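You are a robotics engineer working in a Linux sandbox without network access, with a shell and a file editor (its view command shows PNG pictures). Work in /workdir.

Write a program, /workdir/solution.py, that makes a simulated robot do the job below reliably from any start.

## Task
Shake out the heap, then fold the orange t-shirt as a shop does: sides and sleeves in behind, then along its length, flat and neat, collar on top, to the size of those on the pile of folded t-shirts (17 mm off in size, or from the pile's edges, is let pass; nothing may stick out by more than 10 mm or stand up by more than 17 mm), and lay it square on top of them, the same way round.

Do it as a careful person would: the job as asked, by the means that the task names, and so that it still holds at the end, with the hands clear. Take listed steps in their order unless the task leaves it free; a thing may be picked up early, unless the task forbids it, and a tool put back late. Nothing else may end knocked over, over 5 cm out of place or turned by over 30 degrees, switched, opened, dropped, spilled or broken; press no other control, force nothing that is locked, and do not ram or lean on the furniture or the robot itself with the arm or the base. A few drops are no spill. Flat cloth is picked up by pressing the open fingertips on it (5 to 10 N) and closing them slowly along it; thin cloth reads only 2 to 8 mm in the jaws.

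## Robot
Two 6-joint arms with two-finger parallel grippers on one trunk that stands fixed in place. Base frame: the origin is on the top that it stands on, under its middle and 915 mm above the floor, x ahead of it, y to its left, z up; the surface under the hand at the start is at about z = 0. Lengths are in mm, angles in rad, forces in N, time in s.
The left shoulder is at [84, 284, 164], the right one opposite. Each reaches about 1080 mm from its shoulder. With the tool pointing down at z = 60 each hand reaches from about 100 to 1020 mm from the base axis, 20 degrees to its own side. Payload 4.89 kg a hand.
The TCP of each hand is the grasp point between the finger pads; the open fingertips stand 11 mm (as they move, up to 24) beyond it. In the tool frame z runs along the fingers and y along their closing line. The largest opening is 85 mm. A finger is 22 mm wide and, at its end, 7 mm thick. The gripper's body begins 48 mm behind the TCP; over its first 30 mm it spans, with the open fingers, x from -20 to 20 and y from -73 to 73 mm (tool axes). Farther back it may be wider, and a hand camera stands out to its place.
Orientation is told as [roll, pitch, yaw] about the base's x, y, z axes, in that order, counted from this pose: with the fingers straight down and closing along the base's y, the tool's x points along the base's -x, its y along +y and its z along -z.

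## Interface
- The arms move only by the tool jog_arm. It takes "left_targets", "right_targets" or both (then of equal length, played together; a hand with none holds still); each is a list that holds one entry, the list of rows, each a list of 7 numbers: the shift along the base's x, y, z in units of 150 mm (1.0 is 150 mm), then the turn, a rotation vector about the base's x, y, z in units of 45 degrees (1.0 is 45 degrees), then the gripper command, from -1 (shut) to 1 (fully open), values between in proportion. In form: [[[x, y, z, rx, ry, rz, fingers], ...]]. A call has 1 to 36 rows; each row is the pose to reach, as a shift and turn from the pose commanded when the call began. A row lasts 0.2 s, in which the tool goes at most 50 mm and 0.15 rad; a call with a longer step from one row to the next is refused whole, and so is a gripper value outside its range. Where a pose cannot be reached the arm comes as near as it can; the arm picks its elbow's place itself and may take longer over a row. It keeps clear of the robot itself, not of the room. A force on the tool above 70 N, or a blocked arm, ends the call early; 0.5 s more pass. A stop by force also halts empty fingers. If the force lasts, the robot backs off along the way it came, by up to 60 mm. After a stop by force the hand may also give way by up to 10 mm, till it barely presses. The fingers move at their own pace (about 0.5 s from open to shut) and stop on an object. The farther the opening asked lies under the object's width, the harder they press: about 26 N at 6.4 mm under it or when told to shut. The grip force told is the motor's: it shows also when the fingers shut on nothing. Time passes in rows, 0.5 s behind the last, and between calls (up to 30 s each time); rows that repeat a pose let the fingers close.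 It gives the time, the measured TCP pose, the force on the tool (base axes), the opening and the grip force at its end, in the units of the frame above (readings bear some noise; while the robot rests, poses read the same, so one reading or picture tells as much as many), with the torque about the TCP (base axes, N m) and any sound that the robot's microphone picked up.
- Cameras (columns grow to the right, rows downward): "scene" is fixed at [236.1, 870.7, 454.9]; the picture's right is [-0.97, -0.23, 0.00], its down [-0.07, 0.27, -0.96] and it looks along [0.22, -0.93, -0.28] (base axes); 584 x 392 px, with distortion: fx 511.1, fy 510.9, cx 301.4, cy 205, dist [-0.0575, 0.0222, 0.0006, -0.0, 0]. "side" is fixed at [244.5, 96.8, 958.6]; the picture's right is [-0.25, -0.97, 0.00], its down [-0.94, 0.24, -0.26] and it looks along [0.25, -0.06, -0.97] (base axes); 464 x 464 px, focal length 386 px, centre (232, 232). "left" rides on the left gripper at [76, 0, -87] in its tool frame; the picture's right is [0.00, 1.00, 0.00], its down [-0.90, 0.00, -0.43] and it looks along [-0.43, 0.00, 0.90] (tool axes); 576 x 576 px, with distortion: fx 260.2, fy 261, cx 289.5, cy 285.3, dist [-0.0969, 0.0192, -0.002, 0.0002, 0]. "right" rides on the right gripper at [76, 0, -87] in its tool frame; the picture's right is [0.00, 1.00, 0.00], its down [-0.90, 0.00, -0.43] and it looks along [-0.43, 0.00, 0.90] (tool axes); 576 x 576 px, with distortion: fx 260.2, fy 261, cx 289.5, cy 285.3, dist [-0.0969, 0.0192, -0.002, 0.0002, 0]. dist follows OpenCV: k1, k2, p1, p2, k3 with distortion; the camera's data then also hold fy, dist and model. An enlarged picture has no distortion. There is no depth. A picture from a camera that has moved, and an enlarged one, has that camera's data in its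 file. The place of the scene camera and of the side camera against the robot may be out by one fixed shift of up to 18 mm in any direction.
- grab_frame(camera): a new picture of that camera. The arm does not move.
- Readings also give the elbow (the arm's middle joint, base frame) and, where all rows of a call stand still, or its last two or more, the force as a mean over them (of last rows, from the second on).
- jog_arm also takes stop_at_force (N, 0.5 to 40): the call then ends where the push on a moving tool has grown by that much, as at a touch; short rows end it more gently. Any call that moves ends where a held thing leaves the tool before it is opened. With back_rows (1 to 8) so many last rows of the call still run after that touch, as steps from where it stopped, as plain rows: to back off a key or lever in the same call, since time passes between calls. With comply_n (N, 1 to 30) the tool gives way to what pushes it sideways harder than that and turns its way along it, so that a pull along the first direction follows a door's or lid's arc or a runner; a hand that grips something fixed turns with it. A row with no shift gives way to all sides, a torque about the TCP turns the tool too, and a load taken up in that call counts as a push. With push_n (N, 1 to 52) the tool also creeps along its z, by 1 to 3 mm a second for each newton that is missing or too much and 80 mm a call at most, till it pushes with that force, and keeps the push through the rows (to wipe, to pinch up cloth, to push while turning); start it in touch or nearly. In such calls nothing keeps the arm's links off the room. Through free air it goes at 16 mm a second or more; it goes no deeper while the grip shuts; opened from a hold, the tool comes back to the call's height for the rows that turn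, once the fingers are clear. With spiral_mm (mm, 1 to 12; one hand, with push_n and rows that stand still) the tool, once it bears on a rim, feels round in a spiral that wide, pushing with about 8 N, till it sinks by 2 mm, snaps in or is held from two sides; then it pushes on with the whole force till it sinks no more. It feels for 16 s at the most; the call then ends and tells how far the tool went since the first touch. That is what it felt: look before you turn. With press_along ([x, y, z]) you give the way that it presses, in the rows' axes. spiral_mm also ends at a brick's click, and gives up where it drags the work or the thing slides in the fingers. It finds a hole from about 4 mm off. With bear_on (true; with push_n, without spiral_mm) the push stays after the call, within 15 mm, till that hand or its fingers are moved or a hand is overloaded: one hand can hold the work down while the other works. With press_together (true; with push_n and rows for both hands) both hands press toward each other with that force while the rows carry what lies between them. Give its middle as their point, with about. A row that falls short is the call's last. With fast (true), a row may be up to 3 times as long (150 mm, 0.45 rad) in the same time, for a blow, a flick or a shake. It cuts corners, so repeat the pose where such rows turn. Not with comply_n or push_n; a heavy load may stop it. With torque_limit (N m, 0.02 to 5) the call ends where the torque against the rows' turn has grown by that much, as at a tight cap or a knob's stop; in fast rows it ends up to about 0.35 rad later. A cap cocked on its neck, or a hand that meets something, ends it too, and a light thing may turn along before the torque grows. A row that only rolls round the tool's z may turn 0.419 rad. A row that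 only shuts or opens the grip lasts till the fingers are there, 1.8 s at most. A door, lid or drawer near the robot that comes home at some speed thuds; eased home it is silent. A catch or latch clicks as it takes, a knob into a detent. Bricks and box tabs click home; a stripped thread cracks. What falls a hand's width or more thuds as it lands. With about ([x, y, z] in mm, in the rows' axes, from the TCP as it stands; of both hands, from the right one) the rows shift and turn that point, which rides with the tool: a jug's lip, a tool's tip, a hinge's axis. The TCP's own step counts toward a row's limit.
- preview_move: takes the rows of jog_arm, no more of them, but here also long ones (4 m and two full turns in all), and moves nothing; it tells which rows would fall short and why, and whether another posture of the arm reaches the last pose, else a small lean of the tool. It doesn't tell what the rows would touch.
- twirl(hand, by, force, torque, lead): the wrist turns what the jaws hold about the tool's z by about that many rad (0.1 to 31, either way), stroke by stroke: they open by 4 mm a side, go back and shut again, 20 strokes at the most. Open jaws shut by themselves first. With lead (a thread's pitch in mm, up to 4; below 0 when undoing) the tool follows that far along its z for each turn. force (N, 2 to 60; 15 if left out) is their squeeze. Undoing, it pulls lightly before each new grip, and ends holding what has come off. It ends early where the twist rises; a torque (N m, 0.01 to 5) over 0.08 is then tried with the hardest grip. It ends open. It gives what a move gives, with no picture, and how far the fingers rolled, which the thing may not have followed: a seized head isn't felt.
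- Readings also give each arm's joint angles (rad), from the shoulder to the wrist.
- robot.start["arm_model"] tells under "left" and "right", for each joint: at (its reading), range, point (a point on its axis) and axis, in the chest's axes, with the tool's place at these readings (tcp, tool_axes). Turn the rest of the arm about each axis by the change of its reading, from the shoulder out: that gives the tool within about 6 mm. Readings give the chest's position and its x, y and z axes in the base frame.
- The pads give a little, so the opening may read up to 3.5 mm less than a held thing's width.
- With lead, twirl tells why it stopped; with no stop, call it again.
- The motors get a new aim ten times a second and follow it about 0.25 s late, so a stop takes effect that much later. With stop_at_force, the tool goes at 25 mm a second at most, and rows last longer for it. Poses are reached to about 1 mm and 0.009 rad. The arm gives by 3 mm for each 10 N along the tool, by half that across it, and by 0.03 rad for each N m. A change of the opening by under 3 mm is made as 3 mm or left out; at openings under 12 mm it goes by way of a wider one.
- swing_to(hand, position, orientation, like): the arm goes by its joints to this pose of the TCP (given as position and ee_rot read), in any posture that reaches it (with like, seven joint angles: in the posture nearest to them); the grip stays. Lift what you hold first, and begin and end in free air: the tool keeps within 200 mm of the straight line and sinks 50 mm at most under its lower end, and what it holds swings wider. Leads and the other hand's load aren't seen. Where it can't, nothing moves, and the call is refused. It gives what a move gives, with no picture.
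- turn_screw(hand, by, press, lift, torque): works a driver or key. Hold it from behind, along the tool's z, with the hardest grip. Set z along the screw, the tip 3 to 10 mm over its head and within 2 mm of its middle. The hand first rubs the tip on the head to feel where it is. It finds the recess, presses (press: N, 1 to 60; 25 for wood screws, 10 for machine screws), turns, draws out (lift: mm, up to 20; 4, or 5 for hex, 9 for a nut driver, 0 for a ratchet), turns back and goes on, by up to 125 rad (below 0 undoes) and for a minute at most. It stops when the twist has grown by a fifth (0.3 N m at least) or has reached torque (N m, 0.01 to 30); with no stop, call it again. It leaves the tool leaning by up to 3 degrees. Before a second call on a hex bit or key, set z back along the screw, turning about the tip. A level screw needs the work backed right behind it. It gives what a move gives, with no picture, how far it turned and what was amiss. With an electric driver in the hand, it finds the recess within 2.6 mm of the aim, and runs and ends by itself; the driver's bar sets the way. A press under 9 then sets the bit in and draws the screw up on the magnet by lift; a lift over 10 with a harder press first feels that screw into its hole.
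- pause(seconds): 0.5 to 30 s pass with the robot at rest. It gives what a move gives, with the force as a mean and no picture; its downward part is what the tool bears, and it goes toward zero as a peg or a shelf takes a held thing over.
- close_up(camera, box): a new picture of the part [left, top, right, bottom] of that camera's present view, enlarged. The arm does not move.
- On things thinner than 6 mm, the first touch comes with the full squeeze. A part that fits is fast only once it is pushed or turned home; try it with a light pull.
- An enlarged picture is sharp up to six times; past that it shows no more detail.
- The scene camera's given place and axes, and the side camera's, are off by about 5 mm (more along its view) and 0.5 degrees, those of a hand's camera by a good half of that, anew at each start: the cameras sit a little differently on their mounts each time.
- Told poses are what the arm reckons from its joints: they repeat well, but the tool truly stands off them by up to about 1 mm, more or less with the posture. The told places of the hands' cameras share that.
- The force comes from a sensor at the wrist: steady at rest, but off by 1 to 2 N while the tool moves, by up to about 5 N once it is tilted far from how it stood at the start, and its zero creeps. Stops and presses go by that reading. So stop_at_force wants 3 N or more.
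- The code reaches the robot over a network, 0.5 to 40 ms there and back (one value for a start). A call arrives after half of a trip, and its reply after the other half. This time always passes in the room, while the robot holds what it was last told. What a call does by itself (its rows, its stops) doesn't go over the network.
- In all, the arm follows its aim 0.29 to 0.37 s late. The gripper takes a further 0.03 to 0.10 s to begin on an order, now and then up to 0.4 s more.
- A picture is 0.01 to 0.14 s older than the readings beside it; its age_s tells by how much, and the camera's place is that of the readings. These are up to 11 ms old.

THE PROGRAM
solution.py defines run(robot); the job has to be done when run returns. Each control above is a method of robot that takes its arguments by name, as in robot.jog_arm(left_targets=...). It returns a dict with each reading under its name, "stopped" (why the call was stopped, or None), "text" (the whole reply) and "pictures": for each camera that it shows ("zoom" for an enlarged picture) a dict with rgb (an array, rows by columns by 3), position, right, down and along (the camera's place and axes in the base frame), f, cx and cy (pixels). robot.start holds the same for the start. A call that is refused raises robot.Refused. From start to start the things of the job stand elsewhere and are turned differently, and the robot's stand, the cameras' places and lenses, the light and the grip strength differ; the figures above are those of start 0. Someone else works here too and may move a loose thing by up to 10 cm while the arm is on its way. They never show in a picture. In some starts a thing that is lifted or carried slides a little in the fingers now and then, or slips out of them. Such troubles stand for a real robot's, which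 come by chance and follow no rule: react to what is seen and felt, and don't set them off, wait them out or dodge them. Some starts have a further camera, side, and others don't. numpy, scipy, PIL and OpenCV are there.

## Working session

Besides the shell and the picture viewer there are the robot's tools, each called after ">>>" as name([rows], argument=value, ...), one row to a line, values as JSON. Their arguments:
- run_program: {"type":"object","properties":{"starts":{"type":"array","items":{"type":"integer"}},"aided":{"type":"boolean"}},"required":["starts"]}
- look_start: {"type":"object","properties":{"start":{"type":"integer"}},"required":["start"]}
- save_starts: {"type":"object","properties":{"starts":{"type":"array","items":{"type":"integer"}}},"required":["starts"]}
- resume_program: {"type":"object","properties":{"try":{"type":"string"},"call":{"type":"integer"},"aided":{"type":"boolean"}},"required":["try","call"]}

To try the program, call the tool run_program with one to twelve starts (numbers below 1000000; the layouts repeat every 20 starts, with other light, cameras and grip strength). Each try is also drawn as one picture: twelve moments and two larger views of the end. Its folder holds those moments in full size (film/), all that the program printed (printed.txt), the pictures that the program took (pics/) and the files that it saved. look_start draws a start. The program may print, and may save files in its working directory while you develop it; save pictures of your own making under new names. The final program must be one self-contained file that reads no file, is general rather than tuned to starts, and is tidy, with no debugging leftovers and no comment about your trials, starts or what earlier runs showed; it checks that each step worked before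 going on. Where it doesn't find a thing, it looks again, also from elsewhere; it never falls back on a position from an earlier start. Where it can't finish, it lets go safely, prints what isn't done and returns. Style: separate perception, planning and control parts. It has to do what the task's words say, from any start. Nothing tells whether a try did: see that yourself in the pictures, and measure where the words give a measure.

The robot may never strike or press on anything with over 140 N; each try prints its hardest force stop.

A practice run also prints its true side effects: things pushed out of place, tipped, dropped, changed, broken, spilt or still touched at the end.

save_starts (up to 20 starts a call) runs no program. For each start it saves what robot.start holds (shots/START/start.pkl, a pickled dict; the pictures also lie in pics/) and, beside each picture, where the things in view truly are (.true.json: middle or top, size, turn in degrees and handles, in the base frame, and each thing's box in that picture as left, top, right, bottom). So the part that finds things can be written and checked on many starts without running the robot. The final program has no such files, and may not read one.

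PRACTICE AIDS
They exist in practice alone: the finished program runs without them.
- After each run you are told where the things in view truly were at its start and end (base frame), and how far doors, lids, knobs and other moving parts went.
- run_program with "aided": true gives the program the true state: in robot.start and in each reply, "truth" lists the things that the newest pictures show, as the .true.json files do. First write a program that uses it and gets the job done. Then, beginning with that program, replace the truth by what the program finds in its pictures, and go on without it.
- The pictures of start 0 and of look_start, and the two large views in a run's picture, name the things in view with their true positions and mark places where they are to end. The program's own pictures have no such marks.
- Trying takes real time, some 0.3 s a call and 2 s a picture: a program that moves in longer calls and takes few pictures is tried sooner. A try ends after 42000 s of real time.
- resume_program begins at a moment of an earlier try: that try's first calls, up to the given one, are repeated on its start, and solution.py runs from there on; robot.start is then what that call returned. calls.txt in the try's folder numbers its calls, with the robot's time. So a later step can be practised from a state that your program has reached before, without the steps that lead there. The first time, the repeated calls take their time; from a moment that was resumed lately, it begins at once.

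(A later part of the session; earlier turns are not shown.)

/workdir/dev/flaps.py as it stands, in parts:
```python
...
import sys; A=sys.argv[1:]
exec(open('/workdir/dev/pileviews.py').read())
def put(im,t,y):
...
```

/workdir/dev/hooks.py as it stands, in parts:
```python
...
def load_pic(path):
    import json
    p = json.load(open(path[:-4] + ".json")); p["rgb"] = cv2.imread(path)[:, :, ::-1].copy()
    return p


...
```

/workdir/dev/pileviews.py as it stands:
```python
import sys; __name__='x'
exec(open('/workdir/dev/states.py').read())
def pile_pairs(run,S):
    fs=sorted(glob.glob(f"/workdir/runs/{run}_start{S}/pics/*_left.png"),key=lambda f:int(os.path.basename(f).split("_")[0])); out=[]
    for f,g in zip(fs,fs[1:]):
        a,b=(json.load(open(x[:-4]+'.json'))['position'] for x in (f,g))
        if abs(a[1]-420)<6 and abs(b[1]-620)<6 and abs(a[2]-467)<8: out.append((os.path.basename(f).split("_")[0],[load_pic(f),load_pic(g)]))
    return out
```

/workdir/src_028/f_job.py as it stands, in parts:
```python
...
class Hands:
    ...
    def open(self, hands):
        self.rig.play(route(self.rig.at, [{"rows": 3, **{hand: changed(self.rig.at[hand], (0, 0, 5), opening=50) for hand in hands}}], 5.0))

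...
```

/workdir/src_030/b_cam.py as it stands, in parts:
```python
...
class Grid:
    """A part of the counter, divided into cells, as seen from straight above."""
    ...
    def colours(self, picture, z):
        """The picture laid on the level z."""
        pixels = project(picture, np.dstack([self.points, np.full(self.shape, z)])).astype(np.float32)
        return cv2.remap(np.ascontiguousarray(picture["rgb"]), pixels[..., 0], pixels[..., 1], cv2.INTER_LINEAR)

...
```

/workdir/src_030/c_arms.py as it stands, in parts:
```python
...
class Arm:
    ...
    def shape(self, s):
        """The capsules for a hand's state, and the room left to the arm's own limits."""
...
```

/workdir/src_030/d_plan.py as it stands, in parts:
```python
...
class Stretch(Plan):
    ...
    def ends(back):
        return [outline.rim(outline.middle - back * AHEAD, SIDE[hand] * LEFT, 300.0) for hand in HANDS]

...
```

>>> run_program(starts=[96,97,98,100,102,103,104,105,106,107,109,110])

```text
start 96: the program ran to its end; ended at 603 s after 431 calls; force stops 0; side effects: none; picture: runs/030_start96/film.png
truly, at the start (base frame, mm): orange t-shirt middle [354.0, 77.0, 32.0], its own corners (two of the hem, then the upper outer ends) [[350.0, 156.0, 1.0], [358.0, 84.0, 1.0], [256.0, 28.0, 1.0], [431.0, 132.0, 1.0]], the middle of its top edge [332.0, -7.0, 5.0], 21% lying open; salad spinner crank middle [580.0, 375.0, 69.0], turned to -0.0 degrees (shut 0.0, open 360.0); salad spinner lid middle [578.0, 530.0, 148.0], turned to -0.0 degrees (shut 0.0, open 100.0); salad spinner middle [580.0, 522.0, 70.0], turned -90.0 degrees; salad spinner basket middle [580.0, 530.0, 63.0], turned to 0.0 degrees (shut 0.0, open 90.0); nutcracker lever middle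 [821.0, 363.0, 245.0], turned to 85.0 degrees (shut 0.0, open 85.0); walnut middle [664.0, 290.0, 14.0], turned -97.0 degrees; walnut middle [678.0, 212.0, 14.0], turned -16.0 degrees; ramekin middle [575.0, -257.0, 23.0], turned -84.0 degrees; paper towel roll middle [808.0, 501.0, 140.0], turned 2.0 degrees; walnut middle [691.0, 154.0, 14.0], turned -8.0 degrees; sealed box of foil sheets middle [765.0, -100.0, 45.0], turned -76.0 degrees; folded blue t-shirt middle [275.0, 532.0, 31.0], turned -67.0 degrees; folded green t-shirt middle [278.0, 527.0, 10.0], turned -69.0 degrees; nutcracker middle [822.0, 260.0, 37.0], turned 0.0 degrees
truly, at the end (base frame, mm): orange t-shirt middle [265.0, 532.0, 54.0], its own corners (two of the hem, then the upper outer ends) [[334.0, 580.0, 55.0], [343.0, 534.0, 51.0], [298.0, 482.0, 51.0], [220.0, 593.0, 50.0]], the middle of its top edge [359.0, 579.0, 43.0], 27% lying open; salad spinner lid middle [578.0, 530.0, 148.0], turned to -0.0 degrees (shut 0.0, open 100.0); salad spinner crank middle [580.0, 375.0, 69.0], turned to -0.0 degrees (shut 0.0, open 360.0); folded blue t-shirt middle [275.0, 532.0, 31.0], turned -67.0 degrees; salad spinner basket middle [580.0, 530.0, 63.0], turned to 0.0 degrees (shut 0.0, open 90.0); salad spinner middle [580.0, 522.0, 70.0], turned -90.0 degrees; folded green t-shirt middle [279.0, 527.0, 10.0], turned -69.0 degrees
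truly, parts that move: salad spinner crank turns from 0 (shut) to 360 (open) degrees: -0 at the start, -0 to -0 on the way, -0 at the end; salad spinner lid turns from 0 (shut) to 100 (open) degrees: -0 at the start, -0 to -0 on the way, -0 at the end; salad spinner basket turns from 0 (shut) to 90 (open) degrees: 0 at the start, 0 to 0 on the way, 0 at the end; nutcracker lever turns from 0 (shut) to 85 (open) degrees: 85 at the start, 85 to 85 on the way, 85 at the end; hand coffee mill crank turns from 0 (shut) to 360 (open) degrees: 0 at the start, 0 to 0 on the way, 0 at the end; hand coffee mill grounds drawer slides from 0 (shut) to 75 (open) mm: 0 at the start, 0 to 0 on the way, 0 at the end
Starting over: a side sticks out by 20 mm
Starting over: the shirt is wider than the pile by 9 mm

start 97: the program ran to its end; ended at 736 s after 553 calls; force stops 0; side effects: none; picture: runs/030_start97/film.png
truly, at the start (base frame, mm): orange t-shirt middle [358.0, 80.0, 35.0], its own corners (two of the hem, then the upper outer ends) [[402.0, 73.0, 1.0], [352.0, 53.0, 2.0], [242.0, 70.0, 1.0], [398.0, 138.0, 1.0]], the middle of its top edge [329.0, 81.0, 56.0], 18% lying open; salad spinner lid middle [578.0, 530.0, 148.0], turned to -0.0 degrees (shut 0.0, open 100.0); nutcracker lever middle [810.0, 368.0, 245.0], turned to 85.0 degrees (shut 0.0, open 85.0); paper towel roll middle [807.0, 506.0, 140.0], turned 0.0 degrees; salad spinner basket middle [580.0, 530.0, 63.0], turned to 0.0 degrees (shut 0.0, open 90.0); salad spinner crank middle [580.0, 375.0, 69.0], turned to -0.0 degrees (shut 0.0, open 360.0); salad spinner middle [580.0, 522.0, 70.0], turned -90.0 degrees; sealed box of foil sheets middle [765.0, -100.0, 45.0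], turned -76.0 degrees; ramekin middle [540.0, -276.0, 23.0], turned -103.0 degrees; walnut middle [662.0, 132.0, 14.0], turned -12.0 degrees; rinsed brussels sprout middle [741.0, 603.0, 16.0], turned 1.0 degrees; walnut middle [686.0, 275.0, 14.0], turned -84.0 degrees; hand coffee mill crank middle [465.0, 810.0, 169.0], turned to 0.0 degrees (shut 0.0, open 360.0); walnut middle [687.0, 206.0, 14.0], turned -50.0 degrees; rinsed brussels sprout middle [715.0, 687.0, 16.0], turned 0.0 degrees; rinsed brussels sprout middle [781.0, 648.0, 16.0], turned 1.0 degrees
truly, at the end (base frame, mm): orange t-shirt middle [283.0, 527.0, 54.0], its own corners (two of the hem, then the upper outer ends) [[359.0, 551.0, 55.0], [358.0, 516.0, 51.0], [311.0, 482.0, 51.0], [275.0, 618.0, 43.0]], the middle of its top edge [386.0, 551.0, 43.0], 27% lying open; salad spinner lid middle [578.0, 530.0, 148.0], turned to -0.0 degrees (shut 0.0, open 100.0); salad spinner crank middle [580.0, 375.0, 69.0], turned to -0.0 degrees (shut 0.0, open 360.0); folded blue t-shirt middle [300.0, 525.0, 31.0], turned -83.0 degrees; salad spinner basket middle [580.0, 530.0, 63.0], turned to 0.0 degrees (shut 0.0, open 90.0); salad spinner middle [580.0, 522.0, 70.0], turned -90.0 degrees; folded green t-shirt middle [304.0, 525.0, 10.0], turned -85.0 degrees
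truly, parts that move: salad spinner lid turns from 0 (shut) to 100 (open) degrees: -0 at the start, -0 to -0 on the way, -0 at the end; nutcracker lever turns from 0 (shut) to 85 (open) degrees: 85 at the start, 85 to 85 on the way, 85 at the end; salad spinner basket turns from 0 (shut) to 90 (open) degrees: 0 at the start, 0 to 0 on the way, 0 at the end; salad spinner crank turns from 0 (shut) to 360 (open) degrees: -0 at the start, -0 to -0 on the way, -0 at the end; hand coffee mill crank turns from 0 (shut) to 360 (open) degrees: 0 at the start, 0 to 0 on the way, 0 at the end; hand coffee mill grounds drawer slides from 0 (shut) to 75 (open) mm: 0 at the start, 0 to 0 on the way, 0 at the end
Starting over: the shirt sticks out over the pile by 13 mm
Starting over: the shirt sticks out over the pile by 21 mm

start 98: the program ran to its end; ended at 269 s after 200 calls; force stops 0; side effects: none; picture: runs/030_start98/film.png
truly, at the start (base frame, mm): orange t-shirt middle [358.0, 80.0, 35.0], its own corners (two of the hem, then the upper outer ends) [[402.0, 73.0, 1.0], [352.0, 53.0, 2.0], [242.0, 71.0, 1.0], [398.0, 138.0, 1.0]], the middle of its top edge [329.0, 81.0, 56.0], 18% lying open; salad spinner lid middle [578.0, 530.0, 148.0], turned to -0.0 degrees (shut 0.0, open 100.0); nutcracker lever middle [809.0, 369.0, 245.0], turned to 85.0 degrees (shut 0.0, open 85.0); salad spinner crank middle [580.0, 375.0, 69.0], turned to -0.0 degrees (shut 0.0, open 360.0); salad spinner basket middle [580.0, 530.0, 63.0], turned to 0.0 degrees (shut 0.0, open 90.0); salad spinner middle [580.0, 522.0, 70.0], turned -90.0 degrees; paper towel roll middle [818.0, 504.0, 140.0], turned 7.0 degrees; sealed box of foil sheets middle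 [765.0, -100.0, 45.0], turned -76.0 degrees; walnut middle [655.0, 289.0, 14.0], turned -113.0 degrees; walnut middle [674.0, 129.0, 14.0], turned 3.0 degrees; ramekin middle [560.0, -274.0, 23.0], turned -110.0 degrees; walnut middle [661.0, 210.0, 14.0], turned -84.0 degrees; rinsed brussels sprout middle [741.0, 603.0, 16.0], turned 1.0 degrees; folded blue t-shirt middle [285.0, 510.0, 31.0], turned -77.0 degrees; hand coffee mill crank middle [465.0, 810.0, 169.0], turned to 0.0 degrees (shut 0.0, open 360.0); folded green t-shirt middle [289.0, 511.0, 10.0], turned -78.0 degrees
truly, at the end (base frame, mm): orange t-shirt middle [271.0, 510.0, 53.0], its own corners (two of the hem, then the upper outer ends) [[338.0, 544.0, 50.0], [362.0, 495.0, 51.0], [298.0, 447.0, 51.0], [224.0, 588.0, 52.0]], the middle of its top edge [372.0, 546.0, 43.0], 28% lying open; salad spinner lid middle [578.0, 530.0, 148.0], turned to -0.0 degrees (shut 0.0, open 100.0); folded blue t-shirt middle [285.0, 510.0, 31.0], turned -77.0 degrees; salad spinner crank middle [580.0, 375.0, 69.0], turned to -0.0 degrees (shut 0.0, open 360.0); salad spinner basket middle [580.0, 530.0, 63.0], turned to 0.0 degrees (shut 0.0, open 90.0); salad spinner middle [580.0, 522.0, 70.0], turned -90.0 degrees; folded green t-shirt middle [289.0, 511.0, 10.0], turned -78.0 degrees
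truly, parts that move: salad spinner lid turns from 0 (shut) to 100 (open) degrees: -0 at the start, -0 to -0 on the way, -0 at the end; nutcracker lever turns from 0 (shut) to 85 (open) degrees: 85 at the start, 85 to 85 on the way, 85 at the end; salad spinner crank turns from 0 (shut) to 360 (open) degrees: -0 at the start, -0 to -0 on the way, -0 at the end; salad spinner basket turns from 0 (shut) to 90 (open) degrees: 0 at the start, 0 to 0 on the way, 0 at the end; hand coffee mill crank turns from 0 (shut) to 360 (open) degrees: 0 at the start, 0 to 0 on the way, 0 at the end; hand coffee mill grounds drawer slides from 0 (shut) to 75 (open) mm: 0 at the start, 0 to 0 on the way, 0 at the end

start 100: the program ran to its end; ended at 220 s after 183 calls; force stops 0; side effects: none; picture: runs/030_start100/film.png
truly, at the start (base frame, mm): orange t-shirt middle [358.0, 80.0, 35.0], its own corners (two of the hem, then the upper outer ends) [[402.0, 73.0, 1.0], [352.0, 53.0, 2.0], [242.0, 71.0, 1.0], [398.0, 138.0, 1.0]], the middle of its top edge [329.0, 81.0, 56.0], 18% lying open; salad spinner crank middle [580.0, 375.0, 69.0], turned to -0.0 degrees (shut 0.0, open 360.0); salad spinner lid middle [578.0, 530.0, 148.0], turned to -0.0 degrees (shut 0.0, open 100.0); nutcracker lever middle [832.0, 358.0, 245.0], turned to 85.0 degrees (shut 0.0, open 85.0); ramekin middle [592.0, -239.0, 23.0], turned -102.0 degrees; salad spinner middle [580.0, 522.0, 70.0], turned -90.0 degrees; salad spinner basket middle [580.0, 530.0, 63.0], turned to 0.0 degrees (shut 0.0, open 90.0); walnut middle [680.0, 289.0, 14.0], turned -80.0 degrees; sealed box of foil sheets middle [765.0, -100.0, 45.0], turned -76.0 degrees; walnut middle [697.0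, 217.0, 14.0], turned -59.0 degrees; paper towel roll middle [792.0, 495.0, 140.0], turned -3.0 degrees; walnut middle [674.0, 141.0, 14.0], turned 8.0 degrees; folded blue t-shirt middle [299.0, 514.0, 31.0], turned -85.0 degrees; folded green t-shirt middle [303.0, 513.0, 10.0], turned -86.0 degrees; nutcracker middle [825.0, 256.0, 37.0], turned -3.0 degrees
truly, at the end (base frame, mm): orange t-shirt middle [293.0, 515.0, 54.0], its own corners (two of the hem, then the upper outer ends) [[364.0, 537.0, 52.0], [371.0, 487.0, 49.0], [301.0, 462.0, 51.0], [294.0, 584.0, 50.0]], the middle of its top edge [410.0, 519.0, 45.0], 28% lying open; salad spinner lid middle [578.0, 530.0, 148.0], turned to -0.0 degrees (shut 0.0, open 100.0); folded blue t-shirt middle [299.0, 515.0, 31.0], turned -85.0 degrees; salad spinner crank middle [580.0, 375.0, 69.0], turned to -0.0 degrees (shut 0.0, open 360.0); salad spinner basket middle [580.0, 530.0, 63.0], turned to 0.0 degrees (shut 0.0, open 90.0); salad spinner middle [580.0, 522.0, 70.0], turned -90.0 degrees; folded green t-shirt middle [304.0, 513.0, 10.0], turned -87.0 degrees
truly, parts that move: salad spinner crank turns from 0 (shut) to 360 (open) degrees: -0 at the start, -0 to -0 on the way, -0 at the end; salad spinner lid turns from 0 (shut) to 100 (open) degrees: -0 at the start, -0 to -0 on the way, -0 at the end; nutcracker lever turns from 0 (shut) to 85 (open) degrees: 85 at the start, 85 to 85 on the way, 85 at the end; salad spinner basket turns from 0 (shut) to 90 (open) degrees: 0 at the start, 0 to 0 on the way, 0 at the end; hand coffee mill crank turns from 0 (shut) to 360 (open) degrees: 0 at the start, 0 to 0 on the way, 0 at the end; hand coffee mill grounds drawer slides from 0 (shut) to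 75 (open) mm: 0 at the start, 0 to 0 on the way, 0 at the end

start 102: the program ran to its end; ended at 215 s after 168 calls; force stops 0; side effects: none; picture: runs/030_start102/film.png
truly, at the start (base frame, mm): orange t-shirt middle [354.0, 77.0, 32.0], its own corners (two of the hem, then the upper outer ends) [[350.0, 156.0, 1.0], [358.0, 84.0, 1.0], [256.0, 28.0, 1.0], [431.0, 132.0, 1.0]], the middle of its top edge [332.0, -7.0, 5.0], 21% lying open; ramekin middle [571.0, -223.0, 23.0], turned -116.0 degrees; sealed box of foil sheets middle [765.0, -100.0, 45.0], turned -76.0 degrees; salad spinner crank middle [580.0, 375.0, 69.0], turned to -0.0 degrees (shut 0.0, open 360.0); salad spinner lid middle [578.0, 530.0, 148.0], turned to -0.0 degrees (shut 0.0, open 100.0); nutcracker lever middle [825.0, 384.0, 245.0], turned to 85.0 degrees (shut 0.0, open 85.0); salad spinner middle [580.0, 522.0, 70.0], turned -90.0 degrees; salad spinner basket middle [580.0, 530.0, 63.0], turned to 0.0 degrees (shut 0.0, open 90.0); walnut middle [658.0, 289.0, 14.0], turned -74.0 degrees; walnut middle [694.0, 209.0, 14.0], turned -62.0 degrees; folded blue t-shirt middle [273.0, 518.0, 31.0], turned -109.0 degrees
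truly, at the end (base frame, mm): orange t-shirt middle [271.0, 523.0, 54.0], its own corners (two of the hem, then the upper outer ends) [[354.0, 509.0, 51.0], [342.0, 466.0, 52.0], [268.0, 536.0, 47.0], [294.0, 563.0, 50.0]], the middle of its top edge [358.0, 474.0, 43.0], 27% lying open; salad spinner lid middle [578.0, 530.0, 148.0], turned to -0.0 degrees (shut 0.0, open 100.0); salad spinner crank middle [580.0, 375.0, 69.0], turned to -0.0 degrees (shut 0.0, open 360.0); folded blue t-shirt middle [276.0, 519.0, 31.0], turned -112.0 degrees; salad spinner basket middle [580.0, 530.0, 63.0], turned to 0.0 degrees (shut 0.0, open 90.0); salad spinner middle [580.0, 522.0, 70.0], turned -90.0 degrees; folded green t-shirt middle [275.0, 517.0, 10.0], turned -113.0 degrees
truly, parts that move: salad spinner crank turns from 0 (shut) to 360 (open) degrees: -0 at the start, -0 to -0 on the way, -0 at the end; salad spinner lid turns from 0 (shut) to 100 (open) degrees: -0 at the start, -0 to -0 on the way, -0 at the end; nutcracker lever turns from 0 (shut) to 85 (open) degrees: 85 at the start, 85 to 85 on the way, 85 at the end; salad spinner basket turns from 0 (shut) to 90 (open) degrees: 0 at the start, 0 to 0 on the way, 0 at the end; hand coffee mill crank turns from 0 (shut) to 360 (open) degrees: 0 at the start, 0 to 0 on the way, 0 at the end; hand coffee mill grounds drawer slides from 0 (shut) to 75 (open) mm: 0 at the start, 0 to 0 on the way, 0 at the end

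start 103: the program ran to its end; ended at 707 s after 514 calls; force stops 0; side effects: none; picture: runs/030_start103/film.png
truly, at the start (base frame, mm): orange t-shirt middle [354.0, 77.0, 32.0], its own corners (two of the hem, then the upper outer ends) [[350.0, 156.0, 1.0], [358.0, 84.0, 1.0], [256.0, 28.0, 1.0], [431.0, 132.0, 1.0]], the middle of its top edge [332.0, -7.0, 5.0], 21% lying open; salad spinner lid middle [578.0, 530.0, 148.0], turned to -0.0 degrees (shut 0.0, open 100.0); salad spinner crank middle [580.0, 375.0, 69.0], turned to -0.0 degrees (shut 0.0, open 360.0); sealed box of foil sheets middle [765.0, -100.0, 45.0], turned -76.0 degrees; ramekin middle [587.0, -274.0, 23.0], turned -101.0 degrees; nutcracker lever middle [833.0, 369.0, 245.0], turned to 85.0 degrees (shut 0.0, open 85.0); salad spinner basket middle [580.0, 530.0, 63.0], turned to 0.0 degrees (shut 0.0, open 90.0); salad spinner middle [580.0, 522.0, 70.0], turned -90.0 degrees; walnut middle [672.0, 127.0, 14.0], turned -25.0 degrees; walnut middle [699.0, 278.0, 14.0], turned -122.0 degrees; paper towel roll middle [846.0, 507.0, 140.0], turned -2.0 degrees; walnut middle [695.0, 206.0, 14.0], turned -55.0 degrees; folded blue t-shirt middle [285.0, 518.0, 31.0], turned -84.0 degrees; folded green t-shirt middle [289.0, 517.0, 10.0], turned -86.0 degrees
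truly, at the end (base frame, mm): orange t-shirt middle [283.0, 511.0, 53.0], its own corners (two of the hem, then the upper outer ends) [[359.0, 537.0, 57.0], [363.0, 510.0, 59.0], [305.0, 424.0, 45.0], [330.0, 499.0, 60.0]], the middle of its top edge [379.0, 500.0, 43.0], 27% lying open; salad spinner lid middle [578.0, 530.0, 148.0], turned to -0.0 degrees (shut 0.0, open 100.0); salad spinner crank middle [580.0, 375.0, 69.0], turned to -0.0 degrees (shut 0.0, open 360.0); folded blue t-shirt middle [285.0, 518.0, 31.0], turned -84.0 degrees; salad spinner basket middle [580.0, 530.0, 63.0], turned to 0.0 degrees (shut 0.0, open 90.0); salad spinner middle [580.0, 522.0, 70.0], turned -90.0 degrees; folded green t-shirt middle [289.0, 517.0, 10.0], turned -86.0 degrees
truly, parts that move: salad spinner lid turns from 0 (shut) to 100 (open) degrees: -0 at the start, -0 to -0 on the way, -0 at the end; salad spinner crank turns from 0 (shut) to 360 (open) degrees: -0 at the start, -0 to -0 on the way, -0 at the end; nutcracker lever turns from 0 (shut) to 85 (open) degrees: 85 at the start, 85 to 85 on the way, 85 at the end; salad spinner basket turns from 0 (shut) to 90 (open) degrees: 0 at the start, 0 to 0 on the way, 0 at the end; hand coffee mill crank turns from 0 (shut) to 360 (open) degrees: 0 at the start, 0 to 0 on the way, 0 at the end; hand coffee mill grounds drawer slides from 0 (shut) to 75 (open) mm: 0 at the start, 0 to 0 on the way, 0 at the end
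Starting over: a side sticks out by 15 mm
Starting over: a side sticks out by 15 mm

start 104: the program ran to its end; ended at 356 s after 276 calls; force stops 0; side effects: none; picture: runs/030_start104/film.png
truly, at the start (base frame, mm): orange t-shirt middle [332.0, 80.0, 35.0], its own corners (two of the hem, then the upper outer ends) [[288.0, 87.0, 1.0], [338.0, 107.0, 2.0], [448.0, 89.0, 1.0], [292.0, 22.0, 1.0]], the middle of its top edge [362.0, 79.0, 56.0], 18% lying open; salad spinner lid middle [578.0, 530.0, 148.0], turned to -0.0 degrees (shut 0.0, open 100.0); salad spinner crank middle [580.0, 375.0, 69.0], turned to -0.0 degrees (shut 0.0, open 360.0); salad spinner basket middle [580.0, 530.0, 63.0], turned to 0.0 degrees (shut 0.0, open 90.0); salad spinner middle [580.0, 522.0, 70.0], turned -90.0 degrees; sealed box of foil sheets middle [765.0, -100.0, 45.0], turned -76.0 degrees; ramekin middle [540.0, -270.0, 23.0], turned -103.0 degrees; nutcracker lever middle [827.0, 362.0, 245.0], turned to 85.0 degrees (shut 0.0, open 85.0); walnut middle [665.0, 292.0, 14.0], turned -57.0 degrees; folded blue t-shirt middle [284.0, 533.0, 31.0], turned -103.0 degrees; walnut middle [687.0, 141.0, 14.0], turned 1.0 degrees; paper towel roll middle [809.0, 497.0, 140.0], turned -1.0 degrees; folded green t-shirt middle [284.0, 525.0, 10.0], turned -105.0 degrees; walnut middle [686.0, 211.0, 14.0], turned -31.0 degrees
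truly, at the end (base frame, mm): orange t-shirt middle [278.0, 532.0, 53.0], its own corners (two of the hem, then the upper outer ends) [[360.0, 532.0, 52.0], [347.0, 487.0, 55.0], [257.0, 469.0, 50.0], [295.0, 490.0, 55.0]], the middle of its top edge [386.0, 506.0, 43.0], 27% lying open; salad spinner lid middle [578.0, 530.0, 148.0], turned to -0.0 degrees (shut 0.0, open 100.0); salad spinner crank middle [580.0, 375.0, 69.0], turned to -0.0 degrees (shut 0.0, open 360.0); folded blue t-shirt middle [285.0, 534.0, 31.0], turned -104.0 degrees; salad spinner basket middle [580.0, 530.0, 63.0], turned to 0.0 degrees (shut 0.0, open 90.0); salad spinner middle [580.0, 522.0, 70.0], turned -90.0 degrees; folded green t-shirt middle [284.0, 526.0, 10.0], turned -105.0 degrees
truly, parts that move: salad spinner lid turns from 0 (shut) to 100 (open) degrees: -0 at the start, -0 to -0 on the way, -0 at the end; salad spinner crank turns from 0 (shut) to 360 (open) degrees: -0 at the start, -0 to -0 on the way, -0 at the end; salad spinner basket turns from 0 (shut) to 90 (open) degrees: 0 at the start, 0 to 0 on the way, 0 at the end; nutcracker lever turns from 0 (shut) to 85 (open) degrees: 85 at the start, 85 to 85 on the way, 85 at the end; hand coffee mill crank turns from 0 (shut) to 360 (open) degrees: 0 at the start, 0 to 0 on the way, 0 at the end; hand coffee mill grounds drawer slides from 0 (shut) to 75 (open) mm: 0 at the start, 0 to 0 on the way, 0 at the end

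start 105: the program ran to its end; ended at 348 s after 266 calls; force stops 0; side effects: none; picture: runs/030_start105/film.png
truly, at the start (base frame, mm): orange t-shirt middle [332.0, 80.0, 35.0], its own corners (two of the hem, then the upper outer ends) [[288.0, 87.0, 1.0], [338.0, 107.0, 2.0], [448.0, 89.0, 1.0], [292.0, 22.0, 1.0]], the middle of its top edge [362.0, 79.0, 56.0], 18% lying open; salad spinner lid middle [578.0, 530.0, 148.0], turned to -0.0 degrees (shut 0.0, open 100.0); salad spinner crank middle [580.0, 375.0, 69.0], turned to -0.0 degrees (shut 0.0, open 360.0); salad spinner basket middle [580.0, 530.0, 63.0], turned to 0.0 degrees (shut 0.0, open 90.0); salad spinner middle [580.0, 522.0, 70.0], turned -90.0 degrees; folded blue t-shirt middle [300.0, 500.0, 31.0], turned -100.0 degrees; ramekin middle [554.0, -256.0, 23.0], turned -72.0 degrees; folded green t-shirt middle [300.0, 489.0, 10.0], turned -101.0 degrees; nutcracker lever middle [835.0, 382.0, 245.0], turned to 85.0 degrees (shut 0.0, open 85.0); sealed box of foil sheets middle [765.0, -100.0, 45.0], turned -76.0 degrees; walnut middle [704.0, 273.0, 14.0], turned -111.0 degrees; walnut middle [662.0, 122.0, 14.0], turned -21.0 degrees; paper towel roll middle [819.0, 512.0, 140.0], turned 2.0 degrees; walnut middle [687.0, 206.0, 14.0], turned -50.0 degrees
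truly, at the end (base frame, mm): orange t-shirt middle [289.0, 498.0, 53.0], its own corners (two of the hem, then the upper outer ends) [[366.0, 506.0, 52.0], [358.0, 468.0, 59.0], [278.0, 433.0, 51.0], [328.0, 474.0, 63.0]], the middle of its top edge [393.0, 472.0, 43.0], 29% lying open; salad spinner lid middle [578.0, 530.0, 148.0], turned to -0.0 degrees (shut 0.0, open 100.0); folded blue t-shirt middle [300.0, 499.0, 31.0], turned -100.0 degrees; salad spinner crank middle [580.0, 375.0, 69.0], turned to -0.0 degrees (shut 0.0, open 360.0); salad spinner basket middle [580.0, 530.0, 63.0], turned to 0.0 degrees (shut 0.0, open 90.0); folded green t-shirt middle [300.0, 488.0, 10.0], turned -101.0 degrees; salad spinner middle [580.0, 522.0, 70.0], turned -90.0 degrees
truly, parts that move: salad spinner lid turns from 0 (shut) to 100 (open) degrees: -0 at the start, -0 to -0 on the way, -0 at the end; salad spinner crank turns from 0 (shut) to 360 (open) degrees: -0 at the start, -0 to -0 on the way, -0 at the end; salad spinner basket turns from 0 (shut) to 90 (open) degrees: 0 at the start, 0 to 0 on the way, 0 at the end; nutcracker lever turns from 0 (shut) to 85 (open) degrees: 85 at the start, 85 to 85 on the way, 85 at the end; hand coffee mill crank turns from 0 (shut) to 360 (open) degrees: 0 at the start, 0 to 0 on the way, 0 at the end; hand coffee mill grounds drawer slides from 0 (shut) to 75 (open) mm: 0 at the start, 0 to 0 on the way, 0 at the end

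start 106: the program ran to its end; ended at 283 s after 213 calls; force stops 0; side effects: none; picture: runs/030_start106/film.png
truly, at the start (base frame, mm): orange t-shirt middle [332.0, 80.0, 35.0], its own corners (two of the hem, then the upper outer ends) [[288.0, 87.0, 1.0], [338.0, 107.0, 2.0], [448.0, 89.0, 1.0], [292.0, 22.0, 1.0]], the middle of its top edge [362.0, 79.0, 56.0], 18% lying open; salad spinner crank middle [580.0, 375.0, 69.0], turned to -0.0 degrees (shut 0.0, open 360.0); salad spinner lid middle [578.0, 530.0, 148.0], turned to -0.0 degrees (shut 0.0, open 100.0); ramekin middle [559.0, -247.0, 23.0], turned -75.0 degrees; salad spinner middle [580.0, 522.0, 70.0], turned -90.0 degrees; salad spinner basket middle [580.0, 530.0, 63.0], turned to 0.0 degrees (shut 0.0, open 90.0); sealed box of foil sheets middle [765.0, -100.0, 45.0], turned -76.0 degrees; walnut middle [677.0, 279.0, 14.0], turned -73.0 degrees; nutcracker lever middle [838.0, 363.0, 245.0], turned to 85.0 degrees (shut 0.0, open 85.0); walnut middle [687.0, 206.0, 14.0], turned -50.0 degrees; walnut middle [658.0, 144.0, 14.0], turned -5.0 degrees; folded blue t-shirt middle [270.0, 503.0, 31.0], turned -89.0 degrees; folded green t-shirt middle [272.0, 498.0, 10.0], turned -91.0 degrees; paper towel roll middle [824.0, 502.0, 140.0], turned -3.0 degrees; nutcracker middle [837.0, 260.0, 37.0], turned 0.0 degrees
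truly, at the end (base frame, mm): orange t-shirt middle [270.0, 507.0, 54.0], its own corners (two of the hem, then the upper outer ends) [[346.0, 522.0, 56.0], [342.0, 460.0, 50.0], [291.0, 453.0, 55.0], [271.0, 581.0, 53.0]], the middle of its top edge [375.0, 484.0, 43.0], 26% lying open; salad spinner lid middle [578.0, 530.0, 148.0], turned to -0.0 degrees (shut 0.0, open 100.0); salad spinner crank middle [580.0, 375.0, 69.0], turned to -0.0 degrees (shut 0.0, open 360.0); folded blue t-shirt middle [270.0, 503.0, 31.0], turned -89.0 degrees; salad spinner basket middle [580.0, 530.0, 63.0], turned to 0.0 degrees (shut 0.0, open 90.0); salad spinner middle [580.0, 522.0, 70.0], turned -90.0 degrees; folded green t-shirt middle [272.0, 498.0, 10.0], turned -91.0 degrees
truly, parts that move: salad spinner crank turns from 0 (shut) to 360 (open) degrees: -0 at the start, -0 to -0 on the way, -0 at the end; salad spinner lid turns from 0 (shut) to 100 (open) degrees: -0 at the start, -0 to -0 on the way, -0 at the end; salad spinner basket turns from 0 (shut) to 90 (open) degrees: 0 at the start, 0 to 0 on the way, 0 at the end; nutcracker lever turns from 0 (shut) to 85 (open) degrees: 85 at the start, 85 to 85 on the way, 85 at the end; hand coffee mill crank turns from 0 (shut) to 360 (open) degrees: 0 at the start, 0 to 0 on the way, 0 at the end; hand coffee mill grounds drawer slides from 0 (shut) to 75 (open) mm: 0 at the start, 0 to 0 on the way, 0 at the end

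start 107: the program ran to its end; ended at 207 s after 162 calls; force stops 0; side effects: none; picture: runs/030_start107/film.png
truly, at the start (base frame, mm): orange t-shirt middle [336.0, 83.0, 32.0], its own corners (two of the hem, then the upper outer ends) [[340.0, 4.0, 1.0], [332.0, 76.0, 1.0], [434.0, 132.0, 1.0], [259.0, 28.0, 1.0]], the middle of its top edge [358.0, 167.0, 5.0], 21% lying open; salad spinner lid middle [578.0, 530.0, 148.0], turned to -0.0 degrees (shut 0.0, open 100.0); salad spinner crank middle [580.0, 375.0, 69.0], turned to -0.0 degrees (shut 0.0, open 360.0); nutcracker lever middle [824.0, 374.0, 245.0], turned to 85.0 degrees (shut 0.0, open 85.0); salad spinner basket middle [580.0, 530.0, 63.0], turned to 0.0 degrees (shut 0.0, open 90.0); salad spinner middle [580.0, 522.0, 70.0], turned -90.0 degrees; paper towel roll middle [790.0, 501.0, 140.0], turned -1.0 degrees; ramekin middle [582.0, -241.0, 23.0], turned -79.0 degrees; sealed box of foil sheets middle [765.0, -100.0, 45.0], turned -76.0 degrees; walnut middle [707.0, 127.0, 14.0], turned -10.0 degrees; walnut middle [659.0, 271.0, 14.0], turned -75.0 degrees; folded blue t-shirt middle [305.0, 506.0, 31.0], turned -86.0 degrees; walnut middle [687.0, 206.0, 14.0], turned -50.0 degrees; folded green t-shirt middle [309.0, 504.0, 10.0], turned -87.0 degrees; hand coffee mill crank middle [465.0, 810.0, 169.0], turned to 0.0 degrees (shut 0.0, open 360.0)
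truly, at the end (base frame, mm): orange t-shirt middle [305.0, 499.0, 54.0], its own corners (two of the hem, then the upper outer ends) [[378.0, 536.0, 51.0], [371.0, 491.0, 52.0], [325.0, 445.0, 51.0], [347.0, 446.0, 62.0]], the middle of its top edge [405.0, 486.0, 44.0], 27% lying open; salad spinner lid middle [578.0, 530.0, 148.0], turned to -0.0 degrees (shut 0.0, open 100.0); folded blue t-shirt middle [307.0, 506.0, 31.0], turned -86.0 degrees; salad spinner crank middle [580.0, 375.0, 69.0], turned to -0.0 degrees (shut 0.0, open 360.0); salad spinner basket middle [580.0, 530.0, 63.0], turned to 0.0 degrees (shut 0.0, open 90.0); folded green t-shirt middle [312.0, 504.0, 10.0], turned -87.0 degrees; salad spinner middle [580.0, 522.0, 70.0], turned -90.0 degrees
truly, parts that move: salad spinner lid turns from 0 (shut) to 100 (open) degrees: -0 at the start, -0 to -0 on the way, -0 at the end; salad spinner crank turns from 0 (shut) to 360 (open) degrees: -0 at the start, -0 to -0 on the way, -0 at the end; nutcracker lever turns from 0 (shut) to 85 (open) degrees: 85 at the start, 85 to 85 on the way, 85 at the end; salad spinner basket turns from 0 (shut) to 90 (open) degrees: 0 at the start, 0 to 0 on the way, 0 at the end; hand coffee mill crank turns from 0 (shut) to 360 (open) degrees: 0 at the start, 0 to 0 on the way, 0 at the end; hand coffee mill grounds drawer slides from 0 (shut) to 75 (open) mm: 0 at the start, 0 to 0 on the way, 0 at the end

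start 109: the program ran to its end; ended at 298 s after 233 calls; force stops 0; side effects: none; picture: runs/030_start109/film.png
truly, at the start (base frame, mm): orange t-shirt middle [358.0, 80.0, 35.0], its own corners (two of the hem, then the upper outer ends) [[402.0, 73.0, 1.0], [352.0, 53.0, 2.0], [242.0, 70.0, 1.0], [398.0, 138.0, 1.0]], the middle of its top edge [329.0, 81.0, 56.0], 18% lying open; salad spinner lid middle [578.0, 530.0, 148.0], turned to -0.0 degrees (shut 0.0, open 100.0); ramekin middle [582.0, -243.0, 23.0], turned -65.0 degrees; salad spinner basket middle [580.0, 530.0, 63.0], turned to 0.0 degrees (shut 0.0, open 90.0); nutcracker lever middle [816.0, 350.0, 245.0], turned to 85.0 degrees (shut 0.0, open 85.0); salad spinner middle [580.0, 522.0, 70.0], turned -90.0 degrees; salad spinner crank middle [580.0, 375.0, 69.0], turned to -0.0 degrees (shut 0.0, open 360.0); paper towel roll middle [805.0, 501.0, 140.0], turned -10.0 degrees; sealed box of foil sheets middle [765.0, -100.0, 45.0], turned -76.0 degrees; walnut middle [684.0, 279.0, 14.0], turned -67.0 degrees; hand coffee mill crank middle [465.0, 810.0, 169.0], turned to 0.0 degrees (shut 0.0, open 360.0); walnut middle [673.0, 136.0, 14.0], turned -9.0 degrees; rinsed brussels sprout middle [781.0, 648.0, 16.0], turned 1.0 degrees; folded blue t-shirt middle [291.0, 510.0, 31.0], turned -96.0 degrees; walnut middle [687.0, 206.0, 14.0], turned -50.0 degrees; folded green t-shirt middle [292.0, 500.0, 10.0], turned -97.0 degrees
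truly, at the end (base frame, mm): orange t-shirt middle [284.0, 514.0, 53.0], its own corners (two of the hem, then the upper outer ends) [[361.0, 519.0, 53.0], [363.0, 483.0, 55.0], [284.0, 425.0, 49.0], [295.0, 559.0, 51.0]], the middle of its top edge [371.0, 504.0, 43.0], 27% lying open; salad spinner lid middle [578.0, 530.0, 148.0], turned to -0.0 degrees (shut 0.0, open 100.0); folded blue t-shirt middle [292.0, 510.0, 31.0], turned -96.0 degrees; salad spinner crank middle [580.0, 375.0, 69.0], turned to -0.0 degrees (shut 0.0, open 360.0); salad spinner basket middle [580.0, 530.0, 63.0], turned to 0.0 degrees (shut 0.0, open 90.0); salad spinner middle [580.0, 522.0, 70.0], turned -90.0 degrees; folded green t-shirt middle [292.0, 500.0, 10.0], turned -97.0 degrees
truly, parts that move: salad spinner lid turns from 0 (shut) to 100 (open) degrees: -0 at the start, -0 to -0 on the way, -0 at the end; salad spinner basket turns from 0 (shut) to 90 (open) degrees: 0 at the start, 0 to 0 on the way, 0 at the end; nutcracker lever turns from 0 (shut) to 85 (open) degrees: 85 at the start, 85 to 85 on the way, 85 at the end; salad spinner crank turns from 0 (shut) to 360 (open) degrees: -0 at the start, -0 to -0 on the way, -0 at the end; hand coffee mill crank turns from 0 (shut) to 360 (open) degrees: 0 at the start, 0 to 0 on the way, 0 at the end; hand coffee mill grounds drawer slides from 0 (shut) to 75 (open) mm: 0 at the start, 0 to 0 on the way, 0 at the end

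start 110: the program ran to its end; ended at 250 s after 199 calls; force stops 0; side effects: none; picture: runs/030_start110/film.png
truly, at the start (base frame, mm): orange t-shirt middle [336.0, 83.0, 32.0], its own corners (two of the hem, then the upper outer ends) [[340.0, 4.0, 1.0], [332.0, 76.0, 1.0], [434.0, 132.0, 1.0], [259.0, 28.0, 1.0]], the middle of its top edge [358.0, 167.0, 5.0], 21% lying open; salad spinner lid middle [578.0, 530.0, 148.0], turned to -0.0 degrees (shut 0.0, open 100.0); salad spinner crank middle [580.0, 375.0, 69.0], turned to -0.0 degrees (shut 0.0, open 360.0); nutcracker lever middle [829.0, 372.0, 245.0], turned to 85.0 degrees (shut 0.0, open 85.0); salad spinner basket middle [580.0, 530.0, 63.0], turned to 0.0 degrees (shut 0.0, open 90.0); salad spinner middle [580.0, 522.0, 70.0], turned -90.0 degrees; ramekin middle [586.0, -217.0, 23.0], turned -89.0 degrees; paper towel roll middle [817.0, 499.0, 140.0], turned -1.0 degrees; sealed box of foil sheets middle [765.0, -100.0, 45.0], turned -76.0 degrees; walnut middle [697.0, 273.0, 14.0], turned -78.0 degrees; walnut middle [687.0, 206.0, 14.0], turned -50.0 degrees; folded blue t-shirt middle [304.0, 499.0, 31.0], turned -86.0 degrees; walnut middle [706.0, 148.0, 14.0], turned -8.0 degrees; folded green t-shirt middle [309.0, 497.0, 10.0], turned -87.0 degrees; nutcracker middle [830.0, 269.0, 37.0], turned 0.0 degrees
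truly, at the end (base frame, mm): orange t-shirt middle [295.0, 499.0, 54.0], its own corners (two of the hem, then the upper outer ends) [[378.0, 517.0, 57.0], [380.0, 480.0, 51.0], [299.0, 434.0, 51.0], [294.0, 545.0, 54.0]], the middle of its top edge [407.0, 512.0, 44.0], 27% lying open; salad spinner lid middle [578.0, 530.0, 148.0], turned to -0.0 degrees (shut 0.0, open 100.0); folded blue t-shirt middle [305.0, 499.0, 31.0], turned -86.0 degrees; salad spinner crank middle [580.0, 375.0, 69.0], turned to -0.0 degrees (shut 0.0, open 360.0); salad spinner basket middle [580.0, 530.0, 63.0], turned to 0.0 degrees (shut 0.0, open 90.0); folded green t-shirt middle [309.0, 497.0, 10.0], turned -87.0 degrees; salad spinner middle [580.0, 522.0, 70.0], turned -90.0 degrees
truly, parts that move: salad spinner lid turns from 0 (shut) to 100 (open) degrees: -0 at the start, -0 to -0 on the way, -0 at the end; salad spinner crank turns from 0 (shut) to 360 (open) degrees: -0 at the start, -0 to -0 on the way, -0 at the end; nutcracker lever turns from 0 (shut) to 85 (open) degrees: 85 at the start, 85 to 85 on the way, 85 at the end; salad spinner basket turns from 0 (shut) to 90 (open) degrees: 0 at the start, 0 to 0 on the way, 0 at the end; hand coffee mill crank turns from 0 (shut) to 360 (open) degrees: 0 at the start, 0 to 0 on the way, 0 at the end; hand coffee mill grounds drawer slides from 0 (shut) to 75 (open) mm: 0 at the start, 0 to 0 on the way, 0 at the end
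```

```bash
cd /workdir && cat src/*.py > /tmp/sol.py && cmp /tmp/sol.py solution.py; cmp solution.py runs/030_start96/solution.py; python3 dev/ends.py 030 96 97 98 100 102 103 104 105 106 107 109 110
```

```text
s96 177x225 r2 d12 -1deg o[-5, -1, -5, -4] sh0 rise 6.0 pile [276. 532.] laid [275. 530.]
s97 186x229 r4 d15 2deg o[-9, 6, 3, -1] sh0 rise 7.5 pile [299. 530.] laid [290. 531.]
s98 179x226 r1 d13 0deg o[-6, 0, -3, -3] sh0 rise 10.5 pile [289. 509.] laid [286. 509.]
s100 183x224 r1 d13 -2deg o[-2, -4, 0, 0] sh0 rise 9.0 pile [301. 513.] laid [303. 512.]
s102 179x225 r2 d13 -3deg o[3, -9, -2, -3] sh0 rise 9.0 pile [272. 516.] laid [278. 513.]
s103 180x226 r5 d14 -1deg o[0, -5, -8, 7] sh0 rise 9.0 pile [286. 519.] laid [290. 513.]
s104 187x224 r4 d12 1deg o[1, -5, -1, 1] sh0 rise 12.0 pile [283. 533.] laid [285. 531.]
s105 194x229 r2 d17 3deg o[-5, -1, 4, 8] sh0 rise 12.0 pile [301. 503.] laid [300. 501.]
s106 182x225 r3 d11 -3deg o[3, -6, 3, 0] sh0 rise 9.0 pile [274. 504.] laid [281. 505.]
s107 179x218 r3 d21 -5deg o[2, -7, -4, 8] sh3 rise 9.0 pile [310. 510.] laid [316. 505.]
s109 186x222 r3 d14 -0deg o[-4, -4, 3, -1] sh0 rise 7.5 pile [292. 513.] laid [292. 516.]
s110 178x224 r2 d7 1deg o[-3, -3, -5, -3] sh0 rise 7.5 pile [304. 498.] laid [303. 497.]
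```

View /tmp/m.png

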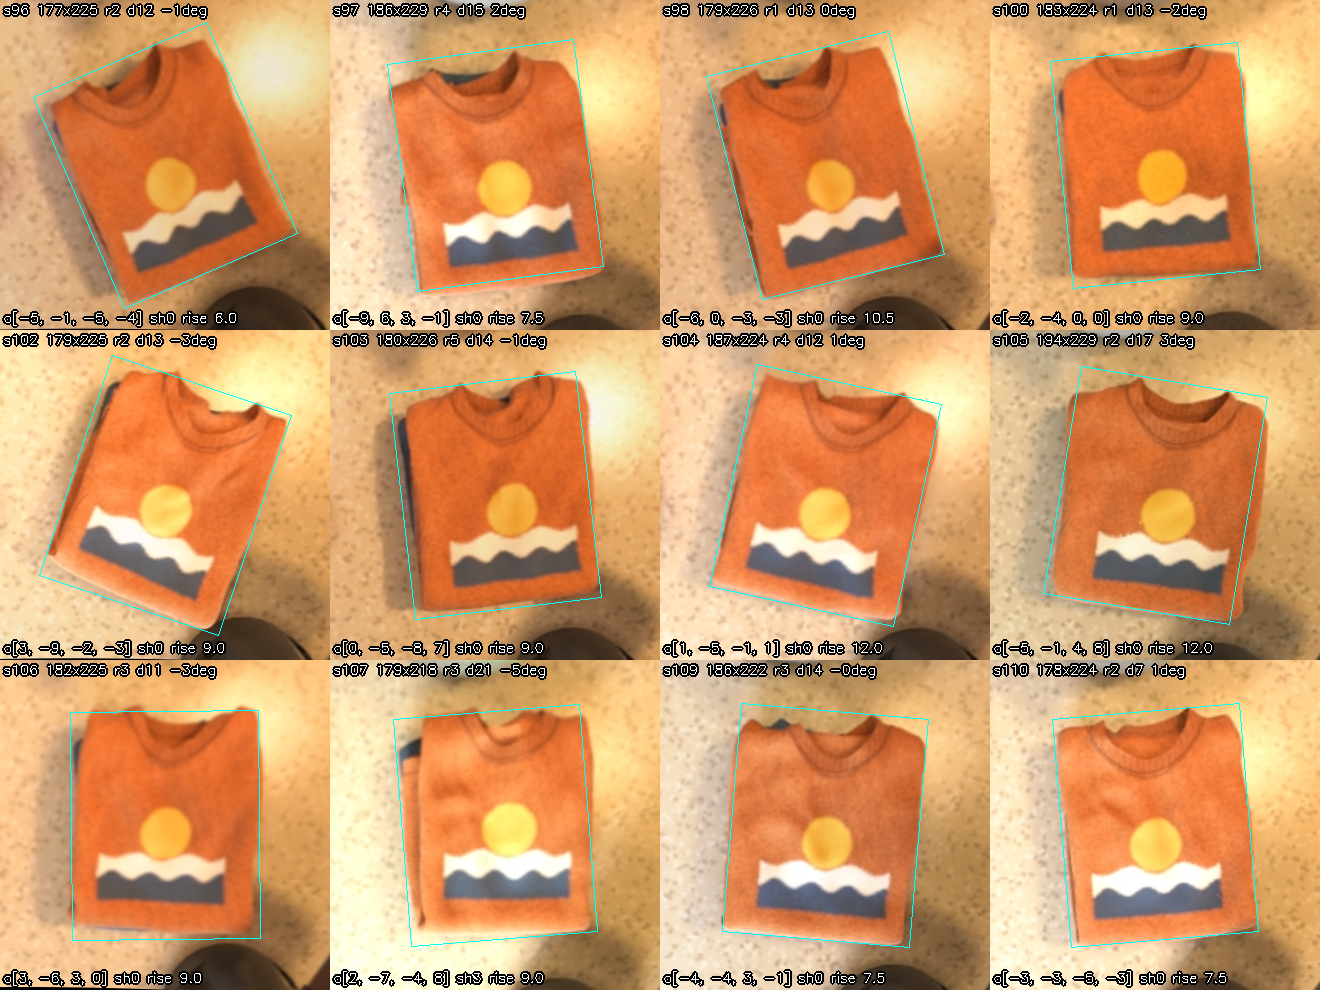

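```bash
cd /workdir && cat > /tmp/v.py <<'EOF'
exec(open('/workdir/dev/pileviews.py').read())
ims=[]
for S,mid in ((107,(313,507)),(103,(288,516)),(105,(300,501))):
    Z=[load_pic(f) for f in sorted(glob.glob(f'/workdir/runs/030_start{S}/pics/*_zoom.png'))[-3:]]
    g=Grid(*(np.array(mid)[:,None]+[-130,130]),0.5); im=g.colours(Z[1],54)[:,:,::-1].copy()
    for k in range(0,520,20):
        for y in (130,260,390): cv2.line(im,(k,y-3),(k,y+3),(255,255,255),1)
    cv2.putText(im,f's{S} ticks 10 mm',(5,18),0,0.55,(0,0,0),2); ims.append(im)
row=np.hstack(ims); ends=[]
for S in (107,103,105):
    im=cv2.imread(sorted(glob.glob(f'/workdir/runs/030_start{S}/film/11_*.png'))[0]); ends.append(cv2.resize(im,(520,int(im.shape[0]*520/im.shape[1])))[:340])
h=min(e.shape[0] for e in ends); cv2.imwrite('/tmp/m2.png',np.vstack([row,np.hstack([e[:h] for e in ends])]))
EOF
python3 /tmp/v.py; python3 dev/flaps.py 030
```

```text
21
```

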